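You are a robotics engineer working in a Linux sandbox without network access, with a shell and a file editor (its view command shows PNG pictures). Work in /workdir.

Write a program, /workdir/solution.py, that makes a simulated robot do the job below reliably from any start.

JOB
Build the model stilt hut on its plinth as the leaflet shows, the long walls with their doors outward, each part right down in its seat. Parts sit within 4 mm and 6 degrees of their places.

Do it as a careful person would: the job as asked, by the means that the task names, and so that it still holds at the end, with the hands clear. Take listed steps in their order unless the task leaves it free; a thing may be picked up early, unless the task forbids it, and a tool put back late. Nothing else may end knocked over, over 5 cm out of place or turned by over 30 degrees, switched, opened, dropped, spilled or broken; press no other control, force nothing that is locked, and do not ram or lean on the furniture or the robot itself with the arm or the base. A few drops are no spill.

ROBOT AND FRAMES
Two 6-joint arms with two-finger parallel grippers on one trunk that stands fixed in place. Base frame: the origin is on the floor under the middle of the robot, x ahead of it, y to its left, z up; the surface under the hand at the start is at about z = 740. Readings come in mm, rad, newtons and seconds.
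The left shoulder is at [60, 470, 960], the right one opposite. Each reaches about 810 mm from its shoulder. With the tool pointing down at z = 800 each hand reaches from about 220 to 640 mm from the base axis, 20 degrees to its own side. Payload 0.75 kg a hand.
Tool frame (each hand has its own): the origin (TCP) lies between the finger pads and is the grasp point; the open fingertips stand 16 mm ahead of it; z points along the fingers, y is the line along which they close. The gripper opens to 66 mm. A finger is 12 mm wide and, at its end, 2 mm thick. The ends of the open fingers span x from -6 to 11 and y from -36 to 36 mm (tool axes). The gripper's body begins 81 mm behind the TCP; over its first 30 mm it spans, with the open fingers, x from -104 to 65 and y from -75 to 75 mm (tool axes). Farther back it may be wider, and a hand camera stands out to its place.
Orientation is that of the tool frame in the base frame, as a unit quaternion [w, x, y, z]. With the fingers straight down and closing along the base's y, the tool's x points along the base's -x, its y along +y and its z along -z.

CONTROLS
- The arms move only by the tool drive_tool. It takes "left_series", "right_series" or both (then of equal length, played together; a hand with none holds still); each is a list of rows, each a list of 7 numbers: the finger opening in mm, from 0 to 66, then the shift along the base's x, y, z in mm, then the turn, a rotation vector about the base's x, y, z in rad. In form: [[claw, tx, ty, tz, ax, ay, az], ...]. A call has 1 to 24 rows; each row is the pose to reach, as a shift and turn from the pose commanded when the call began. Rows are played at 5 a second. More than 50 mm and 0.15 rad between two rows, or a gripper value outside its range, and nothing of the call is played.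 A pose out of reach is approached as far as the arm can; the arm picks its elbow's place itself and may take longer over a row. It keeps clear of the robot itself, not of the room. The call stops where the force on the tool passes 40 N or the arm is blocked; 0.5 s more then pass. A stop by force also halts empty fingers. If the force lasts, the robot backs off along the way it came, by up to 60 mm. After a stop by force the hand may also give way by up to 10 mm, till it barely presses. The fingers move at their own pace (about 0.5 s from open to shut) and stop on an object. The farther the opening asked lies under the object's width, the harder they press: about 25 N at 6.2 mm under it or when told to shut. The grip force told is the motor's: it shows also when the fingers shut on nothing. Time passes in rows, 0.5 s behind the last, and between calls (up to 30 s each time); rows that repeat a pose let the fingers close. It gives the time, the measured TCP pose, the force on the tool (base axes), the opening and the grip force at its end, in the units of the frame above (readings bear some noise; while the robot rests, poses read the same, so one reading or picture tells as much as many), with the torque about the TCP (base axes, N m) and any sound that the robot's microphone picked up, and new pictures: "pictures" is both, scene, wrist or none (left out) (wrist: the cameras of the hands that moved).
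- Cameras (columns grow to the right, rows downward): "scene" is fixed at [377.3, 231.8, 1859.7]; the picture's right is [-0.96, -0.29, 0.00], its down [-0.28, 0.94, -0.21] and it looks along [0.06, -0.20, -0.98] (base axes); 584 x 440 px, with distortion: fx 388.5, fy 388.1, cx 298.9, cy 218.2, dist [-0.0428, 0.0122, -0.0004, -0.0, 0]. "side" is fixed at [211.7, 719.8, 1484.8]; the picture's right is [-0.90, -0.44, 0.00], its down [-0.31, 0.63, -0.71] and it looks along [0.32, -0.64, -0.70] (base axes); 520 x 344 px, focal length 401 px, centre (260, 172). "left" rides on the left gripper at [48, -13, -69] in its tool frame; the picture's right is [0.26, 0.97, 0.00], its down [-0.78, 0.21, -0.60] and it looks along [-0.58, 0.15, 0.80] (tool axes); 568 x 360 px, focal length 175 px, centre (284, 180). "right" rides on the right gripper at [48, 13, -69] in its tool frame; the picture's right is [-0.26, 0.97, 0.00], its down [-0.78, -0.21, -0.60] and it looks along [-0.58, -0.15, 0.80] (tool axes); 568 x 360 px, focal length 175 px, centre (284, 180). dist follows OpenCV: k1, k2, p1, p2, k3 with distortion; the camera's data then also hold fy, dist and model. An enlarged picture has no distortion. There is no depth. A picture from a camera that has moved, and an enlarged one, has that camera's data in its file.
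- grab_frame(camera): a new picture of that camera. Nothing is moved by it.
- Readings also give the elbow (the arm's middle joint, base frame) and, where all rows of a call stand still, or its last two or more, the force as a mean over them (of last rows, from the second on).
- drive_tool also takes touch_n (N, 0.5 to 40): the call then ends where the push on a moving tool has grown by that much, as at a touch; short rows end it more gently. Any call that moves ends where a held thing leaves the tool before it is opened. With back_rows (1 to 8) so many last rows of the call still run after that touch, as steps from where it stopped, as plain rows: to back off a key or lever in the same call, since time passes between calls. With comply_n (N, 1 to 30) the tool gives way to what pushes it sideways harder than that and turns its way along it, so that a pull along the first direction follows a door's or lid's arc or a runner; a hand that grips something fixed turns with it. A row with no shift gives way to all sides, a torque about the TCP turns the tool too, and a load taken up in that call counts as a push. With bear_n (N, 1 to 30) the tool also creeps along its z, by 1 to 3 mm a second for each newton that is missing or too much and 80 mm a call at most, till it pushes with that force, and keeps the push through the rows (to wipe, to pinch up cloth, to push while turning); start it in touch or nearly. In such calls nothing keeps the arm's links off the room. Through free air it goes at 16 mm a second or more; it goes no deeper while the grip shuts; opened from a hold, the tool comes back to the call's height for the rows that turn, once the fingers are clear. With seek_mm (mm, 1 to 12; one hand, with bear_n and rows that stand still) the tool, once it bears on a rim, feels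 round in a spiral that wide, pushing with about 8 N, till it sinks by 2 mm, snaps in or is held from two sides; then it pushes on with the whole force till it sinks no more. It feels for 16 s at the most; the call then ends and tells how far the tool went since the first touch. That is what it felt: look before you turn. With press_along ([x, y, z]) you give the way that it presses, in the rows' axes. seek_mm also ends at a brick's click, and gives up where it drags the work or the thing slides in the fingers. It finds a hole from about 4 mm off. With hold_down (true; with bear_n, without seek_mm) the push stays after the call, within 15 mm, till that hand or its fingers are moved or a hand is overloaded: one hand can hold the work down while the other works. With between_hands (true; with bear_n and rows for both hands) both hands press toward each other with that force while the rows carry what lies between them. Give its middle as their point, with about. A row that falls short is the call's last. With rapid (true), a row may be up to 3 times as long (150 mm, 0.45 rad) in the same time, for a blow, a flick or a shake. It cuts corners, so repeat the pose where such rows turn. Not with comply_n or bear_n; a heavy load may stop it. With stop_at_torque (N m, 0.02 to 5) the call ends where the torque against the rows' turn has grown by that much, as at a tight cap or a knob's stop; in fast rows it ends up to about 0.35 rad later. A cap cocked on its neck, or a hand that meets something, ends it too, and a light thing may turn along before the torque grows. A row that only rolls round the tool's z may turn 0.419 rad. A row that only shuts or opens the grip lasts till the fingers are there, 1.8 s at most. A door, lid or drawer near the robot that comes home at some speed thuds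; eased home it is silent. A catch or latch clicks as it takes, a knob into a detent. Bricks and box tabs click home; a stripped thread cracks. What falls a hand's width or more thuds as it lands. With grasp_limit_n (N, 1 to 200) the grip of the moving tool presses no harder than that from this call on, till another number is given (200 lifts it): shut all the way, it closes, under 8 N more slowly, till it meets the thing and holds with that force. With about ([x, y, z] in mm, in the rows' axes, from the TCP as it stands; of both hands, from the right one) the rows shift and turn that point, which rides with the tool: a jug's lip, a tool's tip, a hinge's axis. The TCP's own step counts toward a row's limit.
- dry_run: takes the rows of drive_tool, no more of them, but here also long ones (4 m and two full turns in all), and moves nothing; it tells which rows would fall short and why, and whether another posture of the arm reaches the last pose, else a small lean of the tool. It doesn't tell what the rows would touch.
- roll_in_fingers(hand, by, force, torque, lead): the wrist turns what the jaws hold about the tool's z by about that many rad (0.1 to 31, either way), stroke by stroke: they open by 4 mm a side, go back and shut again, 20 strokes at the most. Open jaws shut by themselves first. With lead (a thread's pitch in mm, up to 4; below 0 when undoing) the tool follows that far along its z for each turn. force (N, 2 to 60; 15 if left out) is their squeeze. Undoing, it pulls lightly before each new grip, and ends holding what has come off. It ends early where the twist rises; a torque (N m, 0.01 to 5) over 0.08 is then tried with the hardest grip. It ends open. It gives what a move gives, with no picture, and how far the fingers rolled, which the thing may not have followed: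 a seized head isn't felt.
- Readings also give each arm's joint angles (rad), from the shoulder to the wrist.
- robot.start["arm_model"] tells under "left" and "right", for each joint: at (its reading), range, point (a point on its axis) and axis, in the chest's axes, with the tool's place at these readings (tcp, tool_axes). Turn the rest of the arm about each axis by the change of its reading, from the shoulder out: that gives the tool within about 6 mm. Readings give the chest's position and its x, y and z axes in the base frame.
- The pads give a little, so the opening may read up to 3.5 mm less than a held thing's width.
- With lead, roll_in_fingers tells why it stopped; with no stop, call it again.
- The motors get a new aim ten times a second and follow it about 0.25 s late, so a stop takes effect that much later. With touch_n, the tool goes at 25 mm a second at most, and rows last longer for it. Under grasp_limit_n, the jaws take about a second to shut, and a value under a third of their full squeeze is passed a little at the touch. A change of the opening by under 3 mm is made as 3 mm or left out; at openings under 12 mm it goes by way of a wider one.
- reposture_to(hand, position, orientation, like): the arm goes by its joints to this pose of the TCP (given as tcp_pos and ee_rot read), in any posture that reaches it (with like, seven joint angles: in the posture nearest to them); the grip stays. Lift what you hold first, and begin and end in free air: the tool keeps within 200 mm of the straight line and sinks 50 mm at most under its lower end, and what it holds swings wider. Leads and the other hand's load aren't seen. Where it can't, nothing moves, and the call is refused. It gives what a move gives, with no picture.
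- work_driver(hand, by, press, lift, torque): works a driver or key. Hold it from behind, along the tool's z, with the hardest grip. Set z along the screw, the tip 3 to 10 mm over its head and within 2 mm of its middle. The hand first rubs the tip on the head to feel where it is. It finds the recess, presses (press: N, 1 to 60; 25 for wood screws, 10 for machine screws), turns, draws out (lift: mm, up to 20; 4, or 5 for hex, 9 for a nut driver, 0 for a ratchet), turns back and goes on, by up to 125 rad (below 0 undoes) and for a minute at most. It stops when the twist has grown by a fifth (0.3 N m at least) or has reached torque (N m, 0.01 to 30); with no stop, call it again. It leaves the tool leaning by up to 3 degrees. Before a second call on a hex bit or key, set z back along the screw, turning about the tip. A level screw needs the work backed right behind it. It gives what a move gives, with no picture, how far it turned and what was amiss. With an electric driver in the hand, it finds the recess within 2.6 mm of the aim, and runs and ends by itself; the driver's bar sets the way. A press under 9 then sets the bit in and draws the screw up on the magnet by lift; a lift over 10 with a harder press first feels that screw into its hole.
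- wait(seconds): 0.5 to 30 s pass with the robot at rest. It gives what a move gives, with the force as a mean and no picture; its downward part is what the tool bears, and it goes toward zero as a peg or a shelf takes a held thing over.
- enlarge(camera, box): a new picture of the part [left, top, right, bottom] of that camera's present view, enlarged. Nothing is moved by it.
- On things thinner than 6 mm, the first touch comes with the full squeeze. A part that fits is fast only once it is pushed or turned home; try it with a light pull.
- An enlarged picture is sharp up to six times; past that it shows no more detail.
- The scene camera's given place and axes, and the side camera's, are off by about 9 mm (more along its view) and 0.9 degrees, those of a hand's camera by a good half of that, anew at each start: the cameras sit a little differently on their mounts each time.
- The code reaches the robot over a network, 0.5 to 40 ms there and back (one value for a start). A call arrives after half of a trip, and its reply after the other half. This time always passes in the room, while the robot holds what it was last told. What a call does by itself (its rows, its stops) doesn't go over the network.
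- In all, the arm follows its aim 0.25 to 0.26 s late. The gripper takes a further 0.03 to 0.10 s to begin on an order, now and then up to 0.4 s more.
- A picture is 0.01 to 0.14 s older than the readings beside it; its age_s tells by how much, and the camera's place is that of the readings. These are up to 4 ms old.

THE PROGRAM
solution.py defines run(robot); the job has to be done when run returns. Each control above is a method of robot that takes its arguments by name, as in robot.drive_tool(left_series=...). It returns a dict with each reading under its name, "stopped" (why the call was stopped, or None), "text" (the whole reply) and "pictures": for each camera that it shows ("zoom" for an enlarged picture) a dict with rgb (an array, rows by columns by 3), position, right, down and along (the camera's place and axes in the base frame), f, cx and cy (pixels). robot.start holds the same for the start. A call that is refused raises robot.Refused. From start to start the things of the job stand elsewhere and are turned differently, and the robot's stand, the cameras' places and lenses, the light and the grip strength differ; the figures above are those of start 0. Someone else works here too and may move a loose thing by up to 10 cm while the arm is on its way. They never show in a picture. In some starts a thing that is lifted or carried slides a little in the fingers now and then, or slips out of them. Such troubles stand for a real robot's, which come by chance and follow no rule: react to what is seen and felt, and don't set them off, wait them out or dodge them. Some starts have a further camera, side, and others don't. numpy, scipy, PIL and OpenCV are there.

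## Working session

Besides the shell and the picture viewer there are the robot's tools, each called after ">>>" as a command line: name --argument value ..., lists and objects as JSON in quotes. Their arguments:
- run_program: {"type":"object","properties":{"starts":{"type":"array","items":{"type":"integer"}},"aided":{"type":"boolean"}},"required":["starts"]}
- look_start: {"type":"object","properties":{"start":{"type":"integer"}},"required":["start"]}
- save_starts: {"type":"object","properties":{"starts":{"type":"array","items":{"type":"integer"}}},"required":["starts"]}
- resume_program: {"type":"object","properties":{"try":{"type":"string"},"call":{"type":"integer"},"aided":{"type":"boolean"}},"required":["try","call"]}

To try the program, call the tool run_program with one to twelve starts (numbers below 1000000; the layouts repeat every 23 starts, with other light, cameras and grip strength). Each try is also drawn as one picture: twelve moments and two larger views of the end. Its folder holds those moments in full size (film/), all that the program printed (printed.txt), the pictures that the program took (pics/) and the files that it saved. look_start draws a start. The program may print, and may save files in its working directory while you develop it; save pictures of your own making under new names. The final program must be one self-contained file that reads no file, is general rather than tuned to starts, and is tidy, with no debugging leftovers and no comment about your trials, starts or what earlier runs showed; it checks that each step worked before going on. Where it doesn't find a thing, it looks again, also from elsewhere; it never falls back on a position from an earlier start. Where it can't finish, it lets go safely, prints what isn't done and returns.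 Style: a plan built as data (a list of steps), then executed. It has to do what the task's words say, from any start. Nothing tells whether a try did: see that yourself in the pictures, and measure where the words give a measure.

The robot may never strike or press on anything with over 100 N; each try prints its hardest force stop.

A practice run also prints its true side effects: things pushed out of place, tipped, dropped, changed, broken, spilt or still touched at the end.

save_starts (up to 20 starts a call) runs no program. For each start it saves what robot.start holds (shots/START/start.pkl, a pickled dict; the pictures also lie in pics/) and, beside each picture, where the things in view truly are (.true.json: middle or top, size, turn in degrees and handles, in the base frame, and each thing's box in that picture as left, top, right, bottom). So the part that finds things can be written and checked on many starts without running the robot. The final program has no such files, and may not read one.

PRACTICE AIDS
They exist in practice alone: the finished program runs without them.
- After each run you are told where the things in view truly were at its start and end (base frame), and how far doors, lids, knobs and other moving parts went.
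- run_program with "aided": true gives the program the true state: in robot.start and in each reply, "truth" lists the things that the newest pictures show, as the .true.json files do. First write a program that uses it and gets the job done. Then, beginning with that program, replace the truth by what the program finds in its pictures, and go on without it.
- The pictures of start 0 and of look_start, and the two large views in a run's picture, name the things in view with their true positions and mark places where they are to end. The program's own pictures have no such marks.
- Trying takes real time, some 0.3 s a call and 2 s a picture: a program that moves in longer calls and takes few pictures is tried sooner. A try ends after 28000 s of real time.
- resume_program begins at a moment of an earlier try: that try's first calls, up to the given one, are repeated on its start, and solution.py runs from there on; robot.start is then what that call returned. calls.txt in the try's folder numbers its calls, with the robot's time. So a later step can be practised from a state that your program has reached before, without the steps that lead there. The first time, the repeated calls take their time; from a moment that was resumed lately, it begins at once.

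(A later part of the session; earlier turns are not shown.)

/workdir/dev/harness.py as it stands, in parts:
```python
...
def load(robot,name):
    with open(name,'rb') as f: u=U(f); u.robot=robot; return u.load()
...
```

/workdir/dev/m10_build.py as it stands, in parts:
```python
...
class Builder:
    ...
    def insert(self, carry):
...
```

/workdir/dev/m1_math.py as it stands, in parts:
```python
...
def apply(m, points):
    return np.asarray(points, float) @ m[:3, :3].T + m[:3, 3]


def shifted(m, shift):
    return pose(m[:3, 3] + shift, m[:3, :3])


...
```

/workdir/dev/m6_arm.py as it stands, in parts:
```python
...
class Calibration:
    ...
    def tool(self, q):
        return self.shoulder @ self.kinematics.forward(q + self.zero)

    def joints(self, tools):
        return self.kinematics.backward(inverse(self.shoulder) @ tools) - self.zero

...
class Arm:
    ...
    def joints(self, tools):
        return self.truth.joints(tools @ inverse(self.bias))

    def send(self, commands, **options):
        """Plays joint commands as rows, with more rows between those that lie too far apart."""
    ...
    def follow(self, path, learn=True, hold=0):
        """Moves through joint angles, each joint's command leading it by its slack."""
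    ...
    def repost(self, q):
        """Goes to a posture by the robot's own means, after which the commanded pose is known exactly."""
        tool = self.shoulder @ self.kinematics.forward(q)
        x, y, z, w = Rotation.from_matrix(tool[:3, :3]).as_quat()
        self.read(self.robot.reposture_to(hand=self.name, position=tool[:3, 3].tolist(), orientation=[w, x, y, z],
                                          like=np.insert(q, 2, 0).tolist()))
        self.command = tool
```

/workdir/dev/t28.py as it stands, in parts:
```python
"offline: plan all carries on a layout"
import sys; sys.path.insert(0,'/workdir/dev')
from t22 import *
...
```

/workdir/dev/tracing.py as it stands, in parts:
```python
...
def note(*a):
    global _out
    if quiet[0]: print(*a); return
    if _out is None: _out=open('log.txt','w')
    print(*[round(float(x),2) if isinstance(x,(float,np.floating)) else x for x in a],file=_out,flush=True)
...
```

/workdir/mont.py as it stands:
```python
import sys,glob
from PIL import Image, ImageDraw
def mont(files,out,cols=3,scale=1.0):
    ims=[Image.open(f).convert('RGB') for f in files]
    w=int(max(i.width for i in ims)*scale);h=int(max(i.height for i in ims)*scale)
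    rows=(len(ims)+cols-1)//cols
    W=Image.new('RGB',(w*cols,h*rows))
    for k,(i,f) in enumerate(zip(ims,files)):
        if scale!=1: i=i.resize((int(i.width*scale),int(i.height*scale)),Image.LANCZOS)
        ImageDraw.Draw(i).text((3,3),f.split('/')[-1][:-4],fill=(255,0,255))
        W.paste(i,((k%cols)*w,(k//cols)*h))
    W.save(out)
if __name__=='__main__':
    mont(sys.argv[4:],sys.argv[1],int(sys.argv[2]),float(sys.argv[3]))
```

View /workdir/runs/021_start7/film.png

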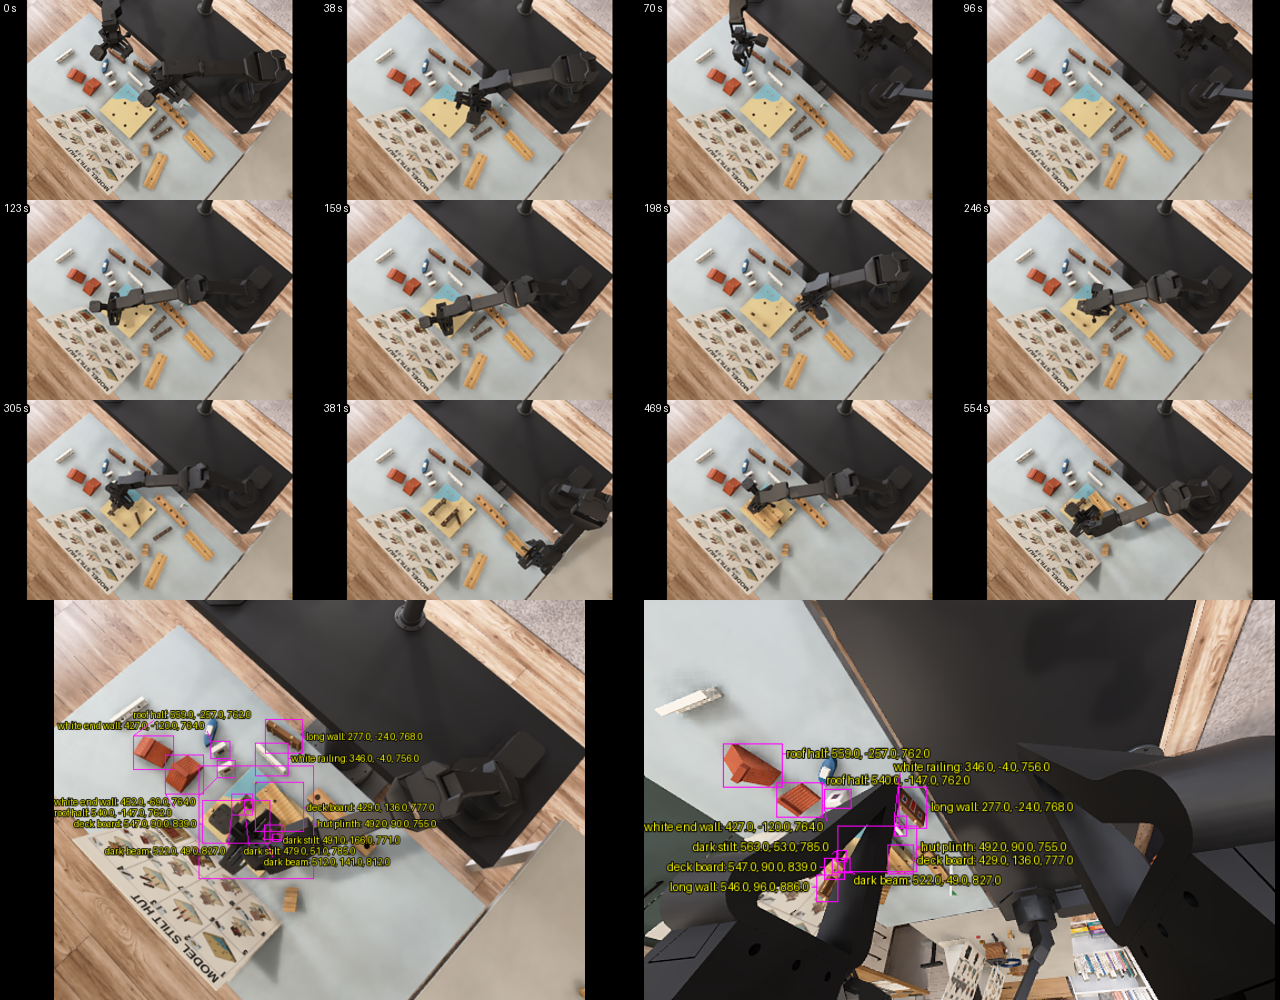

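```bash
cd /workdir && sed -n '/STEP 4/,/STEP 5/p;/STEP 6/,/STEP 7/p' runs/021_start7/log.txt | grep -v "  #" | sed 's/ all .*bias/ bias/; s/  */ /g' | cut -c1-140 | grep -v "^ look"
```

```text
STEP 4 stilt call 96
== back left stilt left cost 1.54 lift 0.0 tilt 12.0 at [ 0.25 -0.15 59.18] t 137.3
 steady [ 1.12 0.67 -2.75]
 steady [ 0.36 -1.66 2.59]
 steady [-0.34 0. 0.5 ]
 steady [-0.38 0.3 -0.35]
 lower 0.09 [-0.43 -0.09 -1.64 0.25 0.15 -0.19] [-1.9 1.2 2.3] None
 gripped 12.5 13.9 [ 0.29 0. 1.71 -0. -0. 0. ]
 align [-4.98 1.03 25.55 0.17 4.25 0.56] in hand [-1.37 -0.38 -2.42 -0.3 3.78 0.55]
 steady [ 1.29 -0.86 3.57]
 steady [-0.38 -0.35 1.41]
 steady [-0.05 0.33 -0.28]
 align [ 0.18 -0.52 21.7 0.01 -0.12 0.01] in hand [-1.32 -0.39 -2.39 -0.3 3.8 0.55]
 lower 17.69 [ 1.12 0.66 18.68 -0.21 -0.13 -0.14] [ 0.6 -0.3 3.5] None
 lower 14.68 [ 1.14 0.85 15.94 -0.16 -0.11 -0.11] [-3.7 3.1 5.8] None
 lower 11.94 [ 1.43 0.07 15.8 -0.01 -0.47 -0.22] [0.3 0. 8.7] None
 lower 9.8 [ 1.7 -0.2 15.81 -0.28 -0.44 0.07] [-3.1 2.3 9.6] None
 rests 15.81
 stuck at [ 2.81 0.45 16.13 0.97 -0.88 -0.01]
 align [-1.43 2.42 23.91 0. -0.45 -0.26] in hand [-0.53 0.37 -1.54 0.62 2.47 0.25]
 steady [ 0.88 0.98 -0.92]
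 steady [-0.54 -0.99 0.42]
 steady [-0.65 0.66 -0.67]
 align [ 0.59 -0.95 21.61 -0.03 -0.05 -0.1 ] in hand [-0.51 0.37 -1.52 0.62 2.47 0.25]
 steady [-0.43 1.12 -0.1 ]
 steady [-0.65 -1.73 0.69]
 steady [-2.74 -0.97 -0.19]
 align [ 2.62 1.23 21.32 0.03 -0.1 0.3 ] in hand [-0.5 0.35 -1.52 0.6 2.46 0.25]
 steady [-2.32 0.25 -0.28]
 steady [-0.79 -0.24 0.88]
 steady [-0.65 -0.27 0.73]
 align [ 1.11 0.11 20.38 0.05 -0.08 -0.4 ] in hand [-0.52 0.35 -1.52 0.61 2.44 0.25]
 steady [-0.7 0.85 0.6 ]
 steady [-0.27 0.51 -1.46]
 steady [ 0.44 -0.59 2.42]
 align [-1.23 1.05 18.06 -0.21 0.22 0.04] in hand [-0.69 0.39 -1.58 0.64 2.48 0.26]
 steady [0.68 0.25 1.47]
 steady [0.76 1.82 0.38]
 steady [ 0.49 0.42 -0.15]
 lower 17.15 [ 0.32 -0.28 17.49 -0.1 -0.11 -0.05] [-11.9 7. 1.6] None
 lower 13.49 [ 0.01 1.04 14.18 -0.07 0.09 0.27] [ 1.3 -0.6 4.8] None
 lower 10.18 [-0.41 0.73 9.59 0.01 -0.18 -0.04] [-4.3 2.5 1.9] None
 lower 5.59 [-0.11 0.15 7.15 0.07 -0.09 -0.31] [-12.1 8.4 2.9] None
 lower 3.15 [ 1.11 -0.37 6.75 -0.21 -0.36 -0.02] [-3.4 2.8 4. ] None
 lower 0.75 [ 0.28 0.29 1.32 -0.3 -0.46 -0.05] [ 4.9 -2.5 4.3] None
 lower -2.0 [ 0.33 -0.07 0.45 -0.28 -0.41 -0.04] [-4.3 3.9 3.4] None
 lower -3.0 [ 0.46 0.02 -1.02 -0.34 -0.34 0.01] [-7.2 4.8 2.5] None
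 lower -2.0 [ 0.46 0.13 -1.37 0.07 -0.37 0.24] [-11.1 7.7 1.2] None
 rests -1.37
 seated [ 0.51 0.56 -1.3 0.15 0.51 0.1 ]
STEP 5 stilt call 163
STEP 6 stilt call 198
== front left stilt left cost 1.22 lift 0.0 tilt 0.0 at [-1. -1.73 58. ] t 225.0
 steady [ 0.01 -0.34 2.69]
 steady [-0.01 0.78 0.06]
 lower 0.65 [-0.11 -1.11 0.21 -0.01 -0.18 0.04] [ 1.7 -1. 4.1] None
 gripped 12.5 13.9 [-0.3 -0. -0.05 -0. -0. -0. ]
 align [ 1.7 3.31 29.42 3.22 -2.2 -0.44] in hand [ 1.19 3.19 -0.92 3.37 -0.95 -0.66]
 steady [ 2.12 -0.18 0.9 ]
 steady [-0.31 2.09 0.03]
 steady [-0.32 1.9 -0.04]
 align [ 0.12 -1.97 21.38 -0.01 -0.07 -0.23] in hand [ 1.15 3.16 -0.9 3.36 -0.87 -0.66]
 steady [ 0.29 -0.36 1.59]
 steady [ 0.26 -0.56 1.47]
 steady [ 0.53 -0.05 1.16]
 align [-0.49 -0.01 19.63 0.03 0.08 0.15] in hand [ 1.21 3.21 -0.89 3.38 -0.91 -0.66]
 lower 15.63 [-0.31 -0.34 16.46 -0.17 -0.24 -0.22] [ 0.8 -1.1 5.3] None
 lower 12.46 [-0.09 -0.46 16.47 -0.17 -0.25 -0.22] [-10.5 6.3 6.7] None
 lower 10.47 [ 2.13 -0.91 16.43 -0.56 -0.67 -0.15] [-4.2 2.2 9.3] None
 rests 16.43
 stuck at [ 0.98 -0.56 16.83 0.1 1.55 -0.22]
 align [ 1.58 2.6 23.42 0.84 -1.38 -1.58] in hand [ 0.57 5.28 -0.35 4.59 0.17 -2.02]
 steady [-0.27 -1.85 0.36]
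 steady [ 0.22 -1.02 0.46]
 steady [-0.29 -0.21 -0.08]
 align [ 0.11 -0.02 21.04 -0.06 0.06 0.2 ] in hand [ 0.56 5.32 -0.34 4.62 0.19 -2.03]
 lower 17.05 [ 0.06 -0.49 17.39 -0.28 -0.16 -0.11] [ 2.5 -0.6 4.2] None
 lower 13.39 [ 0.49 -0.47 16.79 -0.3 -0.2 -0.08] [-8.5 6.4 4.3] None
 lower 10.79 [ 0.97 -0.94 16.49 -0.43 -0.37 -0. ] [ 2.9 -1.4 12.6] None
 rests 16.49
 stuck at [ 0.66 0.26 16.28 1.25 0.48 -0.39]
 align [-2.26 -3.1 22.34 -0.19 0.52 0.19] in hand [-1.54 4.08 -2.79 5.15 2.24 -2.05]
 steady [ 0.84 2.74 -0.86]
 steady [-1.04 0.79 -0.69]
 steady [ 0.26 -0.17 0.86]
 align [ 0.17 0.09 20.12 -0.01 -0.06 -0.21] in hand [-1.47 4.12 -2.81 5.15 2.18 -2.06]
 lower 16.12 [ 0.27 0.36 16.28 0.06 0.02 -0.03] [ 0.3 -1.2 3.7] None
 lower 12.28 [ 0.48 0.3 13.81 0.02 -0.04 0.03] [-5.4 3.5 6.8] None
 lower 9.81 [ 2. 1.44 13.33 -0.12 -0.25 0.24] [ 4.9 -1.8 11.2] None
 lower 7.33 [ 3.36 2.22 12.94 -0.23 -0.54 0.1 ] [ 3.1 -0.6 12.3] None
 rests 12.94
 seated [ 1.25 0.43 -0.6 -1.15 0.61 -0.01]
STEP 7 beam call 257
```

```bash
cd /workdir && sed -n '/STEP 4/,/STEP 7/p' runs/021_start7/log.txt | grep -E "  #|align|stuck|STEP" | awk '/#/{n=$1;next}{print n,$0}' | cut -c1-130; python3 mont.py v/a.png 1 1.3 runs/021_start7/fits/0{25,27,42,44}_look.jpg
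```

```text
 STEP 4 stilt call 96
#26   align [-4.98  1.03 25.55  0.17  4.25  0.56] in hand [-1.37 -0.38 -2.42 -0.3   3.78  0.55]
#27   align [ 0.18 -0.52 21.7   0.01 -0.12  0.01] in hand [-1.32 -0.39 -2.39 -0.3   3.8   0.55]
#28   stuck at [ 2.81  0.45 16.13  0.97 -0.88 -0.01]
#29   align [-1.43  2.42 23.91  0.   -0.45 -0.26] in hand [-0.53  0.37 -1.54  0.62  2.47  0.25]
#30   align [ 0.59 -0.95 21.61 -0.03 -0.05 -0.1 ] in hand [-0.51  0.37 -1.52  0.62  2.47  0.25]
#31   align [ 2.62  1.23 21.32  0.03 -0.1   0.3 ] in hand [-0.5   0.35 -1.52  0.6   2.46  0.25]
#32   align [ 1.11  0.11 20.38  0.05 -0.08 -0.4 ] in hand [-0.52  0.35 -1.52  0.61  2.44  0.25]
#33   align [-1.23  1.05 18.06 -0.21  0.22  0.04] in hand [-0.69  0.39 -1.58  0.64  2.48  0.26]
#34 STEP 5 stilt call 163
#37   align [-2.83 -0.15 27.75  0.72  1.3   0.12] in hand [ 0.18  0.14 -0.65 -0.01  0.95  0.45]
#38   align [-0.55 -0.02 20.72  0.03  0.24  0.1 ] in hand [ 0.24  0.1  -0.64 -0.04  0.92  0.45]
#39 STEP 6 stilt call 198
#42   align [ 1.7   3.31 29.42  3.22 -2.2  -0.44] in hand [ 1.19  3.19 -0.92  3.37 -0.95 -0.66]
#43   align [ 0.12 -1.97 21.38 -0.01 -0.07 -0.23] in hand [ 1.15  3.16 -0.9   3.36 -0.87 -0.66]
#44   align [-0.49 -0.01 19.63  0.03  0.08  0.15] in hand [ 1.21  3.21 -0.89  3.38 -0.91 -0.66]
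#45   stuck at [ 0.98 -0.56 16.83  0.1   1.55 -0.22]
#46   align [ 1.58  2.6  23.42  0.84 -1.38 -1.58] in hand [ 0.57  5.28 -0.35  4.59  0.17 -2.02]
#47   align [ 0.11 -0.02 21.04 -0.06  0.06  0.2 ] in hand [ 0.56  5.32 -0.34  4.62  0.19 -2.03]
#48   stuck at [ 0.66  0.26 16.28  1.25  0.48 -0.39]
#49   align [-2.26 -3.1  22.34 -0.19  0.52  0.19] in hand [-1.54  4.08 -2.79  5.15  2.24 -2.05]
#50   align [ 0.17  0.09 20.12 -0.01 -0.06 -0.21] in hand [-1.47  4.12 -2.81  5.15  2.18 -2.06]
#51 STEP 7 beam call 257
```

View /workdir/v/a.png

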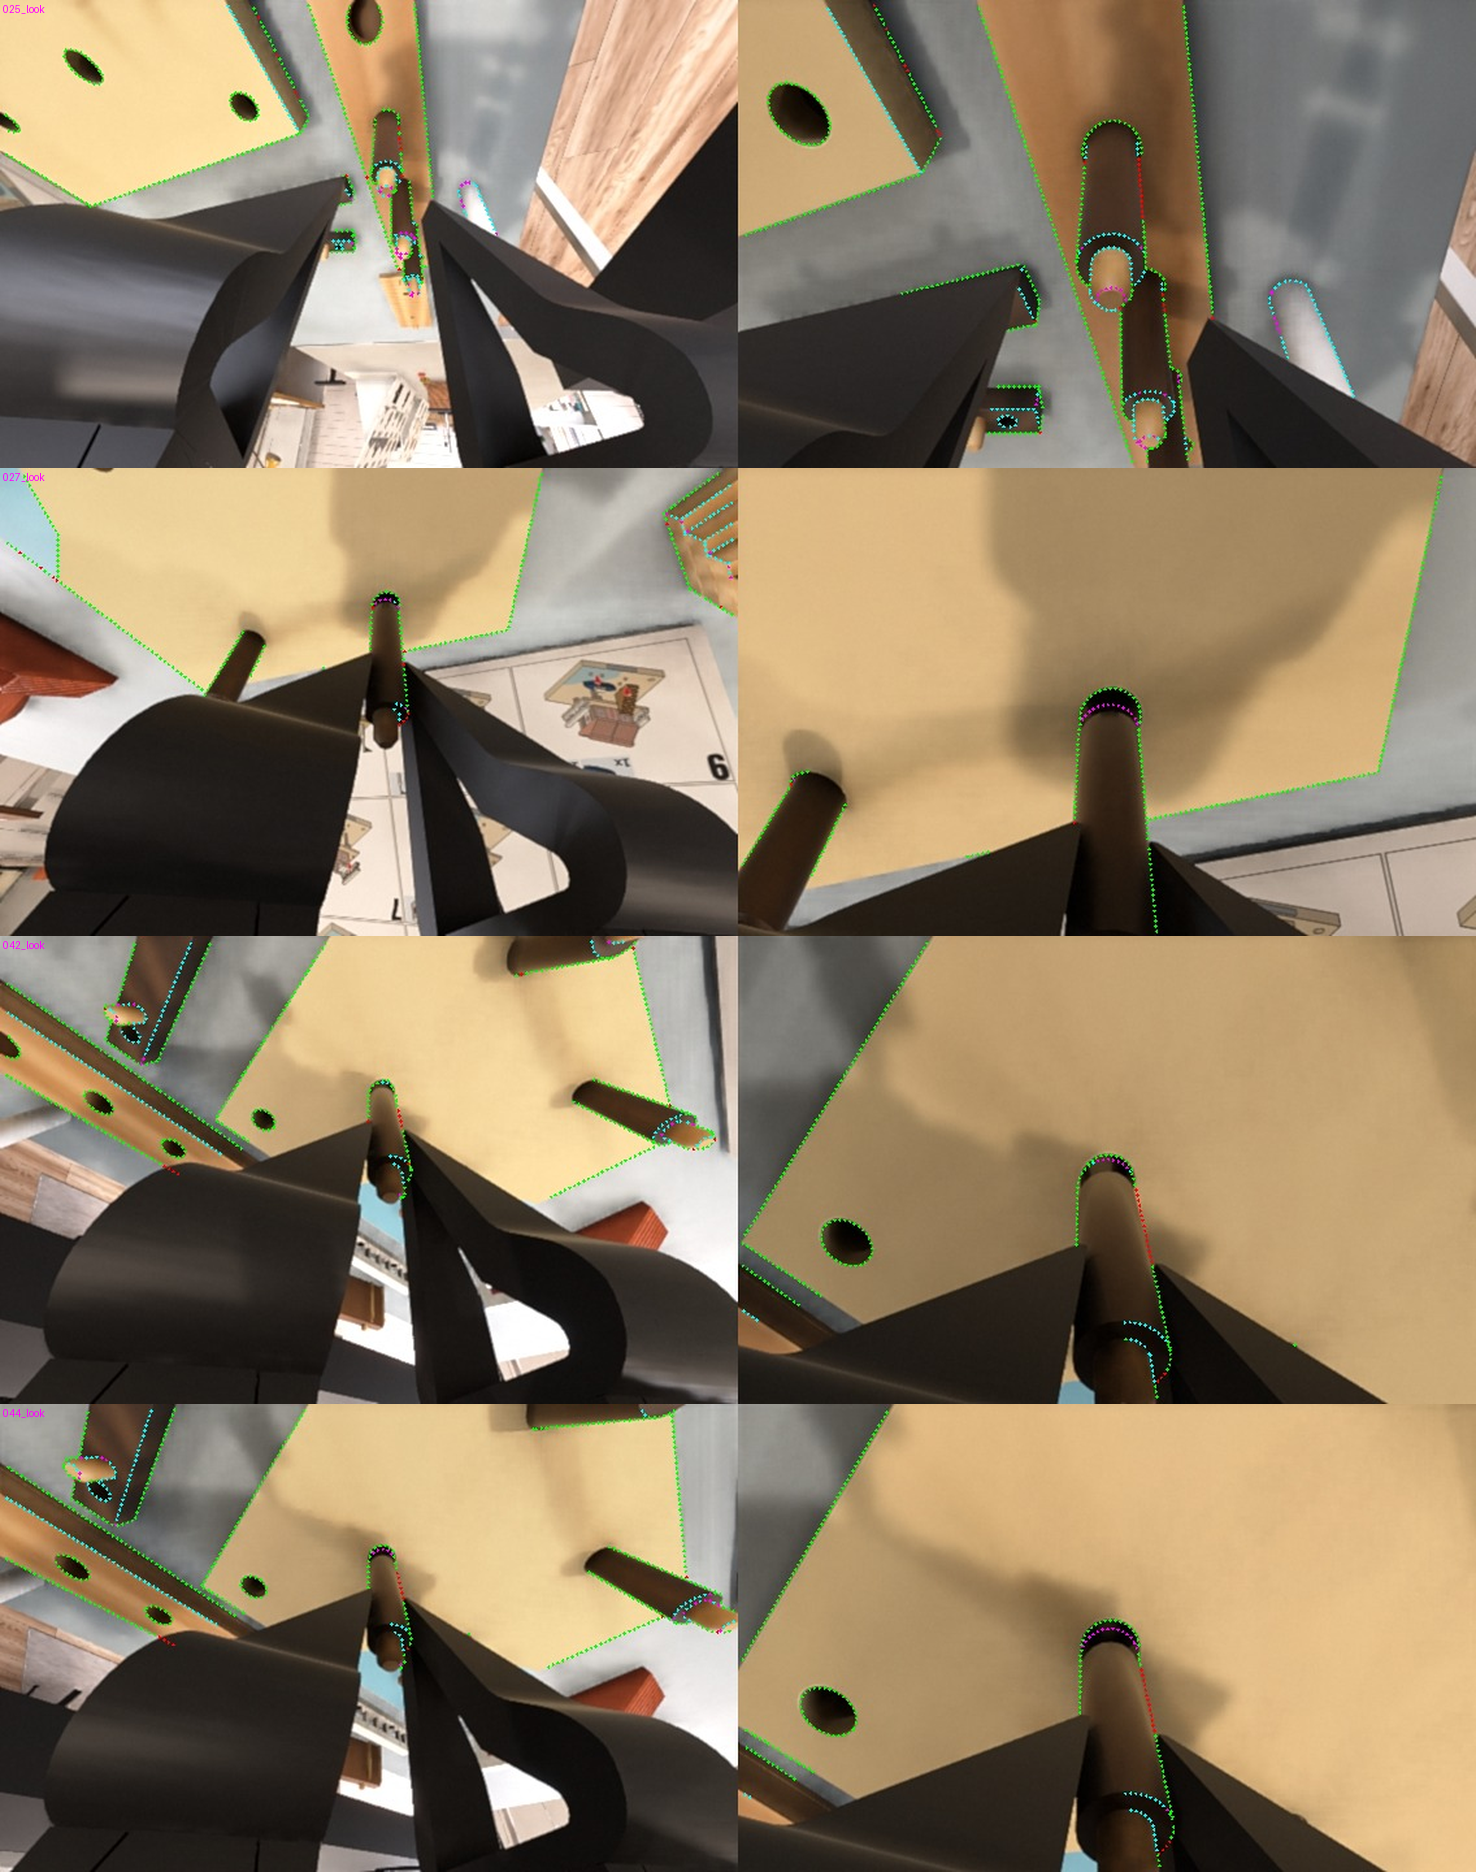

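```bash
cd /workdir && cat > solution.py <<'EOF'
import sys; sys.path.insert(0,'/workdir/dev')
from m10_build import *
import pickle, kin0
def run(robot):
    a=Arm(robot,'left'); rng=np.random.default_rng(0); a.repost(a.q); res={}
    foot=np.array([0,0,40.])
    for P in (kin0.tool([430,300,960],-20,0),kin0.tool([520,50,960],0,35),kin0.tool([470,-10,960],-90,35,180),kin0.tool([540,20,960],-45,45)):
        q=a.truth.joints(shifted(P,(0,0,25))); a.follow(list(np.linspace(a.q,q,20)[1:]))
        for method in ('back8','back14','slow','dither'):
            off=np.zeros(6)
            nat=a.joints(P)-a.joints(shifted(P,(0,0,5))); ways=np.where(nat>0,1,-1)
            for it in range(6):
                M=shifted(P,np.r_[rng.normal(size=2)*1.2,-5*(it%2)]); qg=a.joints(M); qp=a.joints(shifted(M,(0,0,5)))
                L=a.slack.lead
                if method=='dither':
                    w=a.slack.state[:,1]+0.002
                    cmds=[qp+L(0)+off+ways*w*k for k in(-2.5,-2.5,2,-1.5,1.2,0)]+[qg+L(ways)+off]
                else:
                    d=0.014 if method=='back14' else 0.008
                    qb=qp-ways*np.maximum(abs(nat),d)
                    cmds=[qb+L(-ways)+off]*2+[qb+L(ways)*.7+L(0)*.3+off,qp+L(ways)+off]+([(qp+qg)/2+L(ways)+off] if method=='slow' else [])+[qg+L(ways)+off]
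                a.send(cmds); e=a.q-qg; miss=apply(a.hand.world,foot)-apply(M,foot)
                off-=e*(1 if it==0 else .6)
                # continue by 4 mm
                M2=shifted(M,(0,0,-4)); q2=a.joints(M2); a.send([cmds[-1]+(q2-qg)*.5,cmds[-1]+q2-qg]); miss2=apply(a.hand.world,foot)-apply(M2,foot)
                note(method,it,e*1e3,miss,miss2)
                if it: res.setdefault(method,[]).append(np.r_[miss,miss2-miss,e*1e3])
        note('nat',nat*1e3)
    for m,v in res.items(): print(m,np.sqrt(np.mean(np.square(v),0)).round(2).tolist())
EOF
```

```text
(no output)
```

>>> run_program --starts '[7]'

```text
start 7: the program ran to its end; ended at 284 s after 198 calls; force stops 0; side effects: none; picture: runs/022_start7/film.png
truly, at the start (base frame, mm): hut plinth middle [492.0, 90.0, 755.0], turned -88.0 degrees; dark stilt middle [339.0, 299.0, 782.0], turned -91.0 degrees; dark stilt middle [338.0, 253.0, 782.0], turned -91.0 degrees; dark stilt middle [337.0, 207.0, 782.0], turned -91.0 degrees; dark stilt middle [336.0, 161.0, 782.0], turned -91.0 degrees; dark beam middle [435.0, 254.0, 754.0], turned -90.0 degrees; deck board middle [613.0, 409.0, 747.0], turned -161.0 degrees; long wall middle [322.0, -176.0, 768.0], turned 96.0 degrees; white end wall middle [452.0, -69.0, 764.0], turned -107.0 degrees; roof half middle [540.0, -147.0, 762.0], turned -83.0 degrees; white railing middle [346.0, -4.0, 756.0], turned 0.0 degrees; dark beam middle [454.0, 306.0, 754.0], turned -103.0 degrees; deck board middle [369.0, 484.0, 747.0], turned 88.0 degrees; long wall middle [277.0, -24.0, 768.0], turned -81.0 degrees; white end wall middle [427.0, -120.0, 764.0], turned -103.0 degrees; roof half middle [559.0, -257.0, 762.0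], turned -162.0 degrees
truly, at the end (base frame, mm): hut plinth middle [492.0, 90.0, 755.0], turned -88.0 degrees; dark stilt middle [339.0, 299.0, 782.0], turned -91.0 degrees; dark stilt middle [338.0, 253.0, 782.0], turned -91.0 degrees; dark stilt middle [337.0, 207.0, 782.0], turned -91.0 degrees; dark stilt middle [336.0, 161.0, 782.0], turned -91.0 degrees; dark beam middle [435.0, 254.0, 754.0], turned -90.0 degrees; deck board middle [613.0, 409.0, 747.0], turned -161.0 degrees; long wall middle [322.0, -176.0, 768.0], turned 96.0 degrees; white end wall middle [452.0, -69.0, 764.0], turned -107.0 degrees; roof half middle [540.0, -147.0, 762.0], turned -83.0 degrees; white railing middle [346.0, -4.0, 756.0], turned 0.0 degrees; dark beam middle [454.0, 306.0, 754.0], turned -103.0 degrees; deck board middle [369.0, 484.0, 747.0], turned 88.0 degrees; long wall middle [277.0, -24.0, 768.0], turned -81.0 degrees; white end wall middle [427.0, -120.0, 764.0], turned -103.0 degrees; roof half middle [559.0, -257.0, 762.0], turned -162.0 degrees
back8 [1.14, 1.01, 1.31, 0.54, 0.49, 1.21, 2.36, 5.16, 8.47, 3.3, 5.79, 4.45]
back14 [0.98, 1.07, 1.11, 0.64, 0.52, 1.2, 2.99, 3.79, 6.33, 4.37, 6.69, 4.43]
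slow [0.84, 0.98, 1.8, 0.51, 0.61, 1.61, 2.21, 4.03, 8.42, 3.15, 5.89, 4.74]
dither [1.25, 1.3, 3.49, 0.54, 0.6, 2.41, 2.37, 5.73, 10.44, 4.08, 7.32, 5.88]
```

```bash
cd /workdir && cat runs/022_start7/printed.txt; sed 's/  */ /g' runs/022_start7/log.txt | sed -n '26,50p;76,100p'
```

```text
back8 [1.14, 1.01, 1.31, 0.54, 0.49, 1.21, 2.36, 5.16, 8.47, 3.3, 5.79, 4.45]
back14 [0.98, 1.07, 1.11, 0.64, 0.52, 1.2, 2.99, 3.79, 6.33, 4.37, 6.69, 4.43]
slow [0.84, 0.98, 1.8, 0.51, 0.61, 1.61, 2.21, 4.03, 8.42, 3.15, 5.89, 4.74]
dither [1.25, 1.3, 3.49, 0.54, 0.6, 2.41, 2.37, 5.73, 10.44, 4.08, 7.32, 5.88]
back8 0 [-1.17 -3.22 8.18 2.25 0.82 -5.89] [-1. 1.76 -1.43] [-1.05 1.78 -1.63]
back8 1 [ 2.94 4.25 -3.08 -2.92 -1.63 8.97] [-0.31 -1.82 -1.07] [-0.51 -1.84 -1.35]
back8 2 [ 1.77 2.1 -5.87 -0.02 6.67 2.55] [-0.67 -0.43 0.46] [-0.49 0.65 -0.25]
back8 3 [-0.39 -6.04 8.83 -1.51 -0.99 2.32] [-0.61 1.5 0.62] [0.32 0.46 1.34]
back8 4 [ -3.16 -4.3 10.92 0.98 -13.29 -5.61] [ 1.13 0.43 -0.64] [ 1.36 0.6 -1.49]
back8 5 [ 0.97 6.62 -14.94 -0.73 7.12 1.51] [ 0.9 -1.28 1.16] [ 0.64 -0.91 -0.67]
back14 0 [-0.07 3.98 1.08 -0.09 2.84 -4.71] [-0.49 0.91 -3.12] [-0.24 0.2 -1.57]
back14 1 [-2.87 -2.86 5.68 4.31 -3.8 -1.18] [ 0.22 1. -0.57] [ 0.24 1.1 -0.43]
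back14 2 [-0.18 -5.65 7.19 -0.24 -7.3 7.38] [-0. -0.31 1.34] [ 0.51 -0.26 1.55]
back14 3 [ 2.04 -1.21 -3.48 0.03 10.88 0.59] [-1.47 0.6 1.32] [-1.13 0.2 2.07]
back14 4 [-1.65 3.04 3.87 -0.09 -5.9 1.48] [ 0.73 0.33 -2.99] [ 0.96 0.83 -0.46]
back14 5 [-1.97 -5.35 8.44 -1.46 -1.94 1.45] [0.18 2.01 0.4 ] [0.33 1.55 0.58]
slow 0 [ 2.02 -0.66 7.58 -1.86 -0.38 4.85] [-1.55 0.41 -2.28] [-1.43 0.4 -3.38]
slow 1 [-0.21 -3.74 -0.54 2.32 -2.62 -7.1 ] [ 0.17 -0.9 2.53] [ 0.56 0.51 -0.39]
slow 2 [-2.88 5.12 -7.81 0.34 8.46 -0.02] [ 1.24 1.89 -0.85] [ 1.15 1.79 -0.79]
slow 3 [ 0.76 -0.22 3.01 -1.41 0.69 0.57] [-0.6 0.45 -0.93] [-0.94 0.69 -2.34]
slow 4 [-0.37 -2.66 9.1 -0.88 -6.24 0.05] [-0.26 0.47 -1.29] [-0.16 0.57 0.82]
slow 5 [ 1.94 -4. 17.4 -3.44 -12.07 9.57] [-1.41 -0.15 -2.97] [-1.12 -0.91 0.19]
dither 0 [-0.46 1.71 9.66 1.55 -1.06 0.42] [-1.32 1.52 -4.88] [-1.39 2.17 -5.18]
dither 1 [ -4.1 1.61 14.6 -4.2 -11.05 5.74] [ 1.34 2.77 -5.42] [ 1.6 2.43 -2.4 ]
dither 2 [-1.54 1.91 -0.91 -2.14 -2.53 -0.8 ] [ 1.31 0.37 -0.44] [1.73 0.46 3.23]
dither 3 [ 2.77 -9.63 -13.28 1.41 13.75 -7.3 ] [-0.73 -1.18 10.06] [-0.73 -1.02 8.2 ]
dither 4 [ 4.41 3.92 -3.96 1.84 0.71 4.91] [-1.76 -2.76 -1.19] [-2.23 -2.42 -1.43]
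dither 5 [ 0.67 -10.48 24.19 -3.51 -12.85 5. ] [-1.64 1.31 -1.46] [-1.33 1.06 1.89]
nat [ 0. 1.5 13.97 -3.41 -13.51 8.26]
back8 0 [ 0.48 -6.46 -5.2 4.15 1.05 -4.76] [ 0.29 -1.46 6.7 ] [ 0. -1.26 4.88]
back8 1 [-3.73 -1.36 5.46 2.17 -0.86 -2.02] [ 0.74 2.43 -1.42] [ 0.89 2.4 -1.47]
back8 2 [ -1.29 4.3 -12.7 2.61 11.22 0.08] [ 1.01 -0.36 1.04] [ 1.07 -0.38 -0.45]
back8 3 [ 2.99 -3.57 11.35 -5.95 -11.32 6.36] [-1.35 -0.38 -0.9 ] [-0.88 -0.64 -0.58]
back8 4 [ 3.84 0.36 -0.22 -7.67 1.73 12.17] [-1.34 -1.03 -0.48] [-1.67 -0.92 -2.24]
back8 5 [ 3.67 -1.76 3.65 -6.58 -0.61 5.73] [-1.7 -0.73 -0.41] [-1.01 -1.08 0.25]
back14 0 [ 0.34 -5.66 -6.68 -2.28 5.89 3.94] [ 0.52 -0.48 5.97] [-0.3 0.02 5.58]
back14 1 [-0.64 -0.34 5.57 6.79 -9.53 -4.68] [ 0.01 -0.43 -0.68] [-0.48 -0.15 -2.4 ]
back14 2 [ 0.83 3. -4.35 -5.4 2.99 5.67] [ 0.37 -0.21 -0.59] [-0.09 0.23 -0.35]
back14 3 [-3.71 1.91 0.45 6.86 0.24 -9.52] [ 1.01 1.36 -1.51] [ 0.49 1.81 -0.7 ]
back14 4 [ -3.19 -5.66 12.39 8.47 -11.92 -6.02] [0.33 1.41 0.24] [-0.2 1.87 0.2 ]
back14 5 [ 3.56 -3.27 -2.75 -8. 11.54 6.74] [-1.96 -0.29 1.52] [-1.24 -0.79 1.88]
slow 0 [-1.13 -6.36 -4.01 -1.11 4.27 0.32] [0.87 0.38 5.5 ] [0.84 0.49 4.98]
slow 1 [-0.82 1.38 -0.36 5.1 -1.46 -7.47] [ 0.19 -0.25 -0.5 ] [-0.41 0.36 0.37]
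slow 2 [ 1.81 1.56 -0.37 -0.87 0.01 5.88] [-0.74 -0.85 -0.91] [-0.95 -1.2 -0.62]
slow 3 [ 2.75 -5.87 9.01 -4.65 -4.7 4.58] [-1.73 -0.11 0.64] [-2.17 0.4 -0.04]
slow 4 [-0.9 -1.48 -1.66 3.93 2.33 -4.2 ] [0.1 0.03 1.42] [ 0.76 -0.51 2.35]
slow 5 [-0.52 5.35 -7.59 7.77 0.92 -6.43] [ 0.69 -1.48 -0.27] [ 0.27 -1.04 0.84]
dither 0 [-2.13 -8.89 9.03 2.48 -7.51 1.14] [0.39 1.31 3.21] [0.93 0.67 4.76]
dither 1 [ 5.53 -1.04 -2.27 -10.95 -1.21 12.75] [-1.11 -2.27 1.9 ] [-1.39 -2.42 1.7 ]
dither 2 [-3.37 2.4 -8.29 6.08 4.82 -4.43] [1.82 0.34 1.42] [1.43 0.89 1.57]
dither 3 [-0.53 -5.82 0.96 -0.72 3.48 -0.24] [-0.19 0.73 2.94] [0.05 0.51 2.39]
dither 4 [ 0.15 6.8 -4.78 2.14 6.57 -4.22] [-0.44 -0.2 -3.56] [-0.1 -0.55 0.15]
dither 5 [ -0.23 4.18 -12.71 9.71 6.54 -11.65] [ 0.56 -2.06 1.95] [-0.05 -1.42 2.72]
nat [ 0. 4.28 9.51 1.16 -13.78 -1.38]
```

```bash
cd /workdir && python3 - <<'EOF'
import re,numpy as np
np.set_printoptions(suppress=True,precision=2,linewidth=200)
rng=np.random.default_rng(0); R=[]
for l in open('runs/022_start7/log.txt'):
    if l.startswith('nat'): continue
    v=[float(x) for x in re.findall(r'-?\d+\.\d*',l.split(' ',2)[2])]; R.append((int(l.split()[1]),*(rng.normal(size=2)*1.2),*v))
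R=np.array(R); m=R[:,9:12]; o=R[:,1:3]; k=np.flatnonzero(R[:,0]>0)
for ax in range(2):
    A=np.c_[o[k,ax],o[k-1,ax],m[k-1,ax],np.ones(len(k))]; c=np.linalg.lstsq(A,m[k,ax],rcond=None)[0]; print(c,np.std(m[k,ax]),np.std(m[k,ax]-A@c))
print(np.corrcoef(R[:,3:9].T))
EOF
sed -n 1,3p runs/022_start7/calls.txt; ls runs/022_start7; python3 -c "
import pickle; d=pickle.load(open('/workdir/shots/0/start.pkl','rb')); print({k:v for k,v in d.items() if k not in('pictures','arm_model','truth')})"
```

```text
[-0.1  -0.01 -0.06 -0.11] 1.0627694952340323 1.0571220577368425
[ 0.29 -0.09 -0.03 -0.03] 1.0967472076554377 1.0400323409637346
[[ 1.    0.03 -0.1  -0.57  0.12  0.61]
 [ 0.03  1.   -0.6   0.13  0.41  0.05]
 [-0.1  -0.6   1.   -0.08 -0.83 -0.01]
 [-0.57  0.13 -0.08  1.    0.03 -0.79]
 [ 0.12  0.41 -0.83  0.03  1.    0.01]
 [ 0.61  0.05 -0.01 -0.79  0.01  1.  ]]
1 0.8 s reposture_to
2 5.1 s drive_tool
3 6.7 s drive_tool
calls.txt
film
film.png
log.txt
pics
printed.txt
solution.py
{'stopped': None, 'text': 't: 0.0\nleft_tcp_pos: [328.3, 130.1, 1026.4]\nleft_ee_rot: [-0.005, 0.002, 1.0, 0.007]\nleft_contact_force: [0.0, -0.5, -0.9]\nleft_torque: [0.04, -0.01, 0.02]\nleft_grip_width: 66.0\nleft_finger_force: 0.0\nleft_joint angles: [0.902, 0.267, 0.0, 1.33, 0.0, 1.564, 0.899]\nleft_elbow: [144.9, 363.1, 1234.0]\nright_tcp_pos: [313.1, -162.9, 1085.6]\nright_ee_rot: [-0.003, -0.002, 1.0, -0.005]\nright_contact_force: [0.3, 0.0, 0.9]\nright_torque: [-0.03, 0.0, 0.01]\nright_grip_width: 66.0\nright_finger_force: 0.1\nright_joint angles: [0.881, 0.147, 0.0, 1.299, 0.0, 1.709, 0.878]\nright_elbow: [124.9, -391.0, 1248.1]\nchest position: [-0.1, -0.0, 960.1]\nchest axes: [[1.0, 0.0, 0.0], [0.0, 1.0, 0.0], [0.0, 0.0, 1.0]]', 't': 0.0, 'left_tcp_pos': [328.3, 130.1, 1026.4], 'left_ee_rot':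 [-0.005, 0.002, 1.0, 0.007], 'left_contact_force': [0.0, -0.5, -0.9], 'left_torque': [0.04, -0.01, 0.02], 'left_grip_width': 66.0, 'left_finger_force': 0.0, 'left_joint angles': [0.902, 0.267, 0.0, 1.33, 0.0, 1.564, 0.899], 'left_elbow': [144.9, 363.1, 1234.0], 'right_tcp_pos': [313.1, -162.9, 1085.6], 'right_ee_rot': [-0.003, -0.002, 1.0, -0.005], 'right_contact_force': [0.3, 0.0, 0.9], 'right_torque': [-0.03, 0.0, 0.01], 'right_grip_width': 66.0, 'right_finger_force': 0.1, 'right_joint angles': [0.881, 0.147, 0.0, 1.299, 0.0, 1.709, 0.878], 'right_elbow': [124.9, -391.0, 1248.1], 'chest position': [-0.1, -0.0, 960.1], 'chest axes': [[1.0, 0.0, 0.0], [0.0, 1.0, 0.0], [0.0, 0.0, 1.0]]}
```

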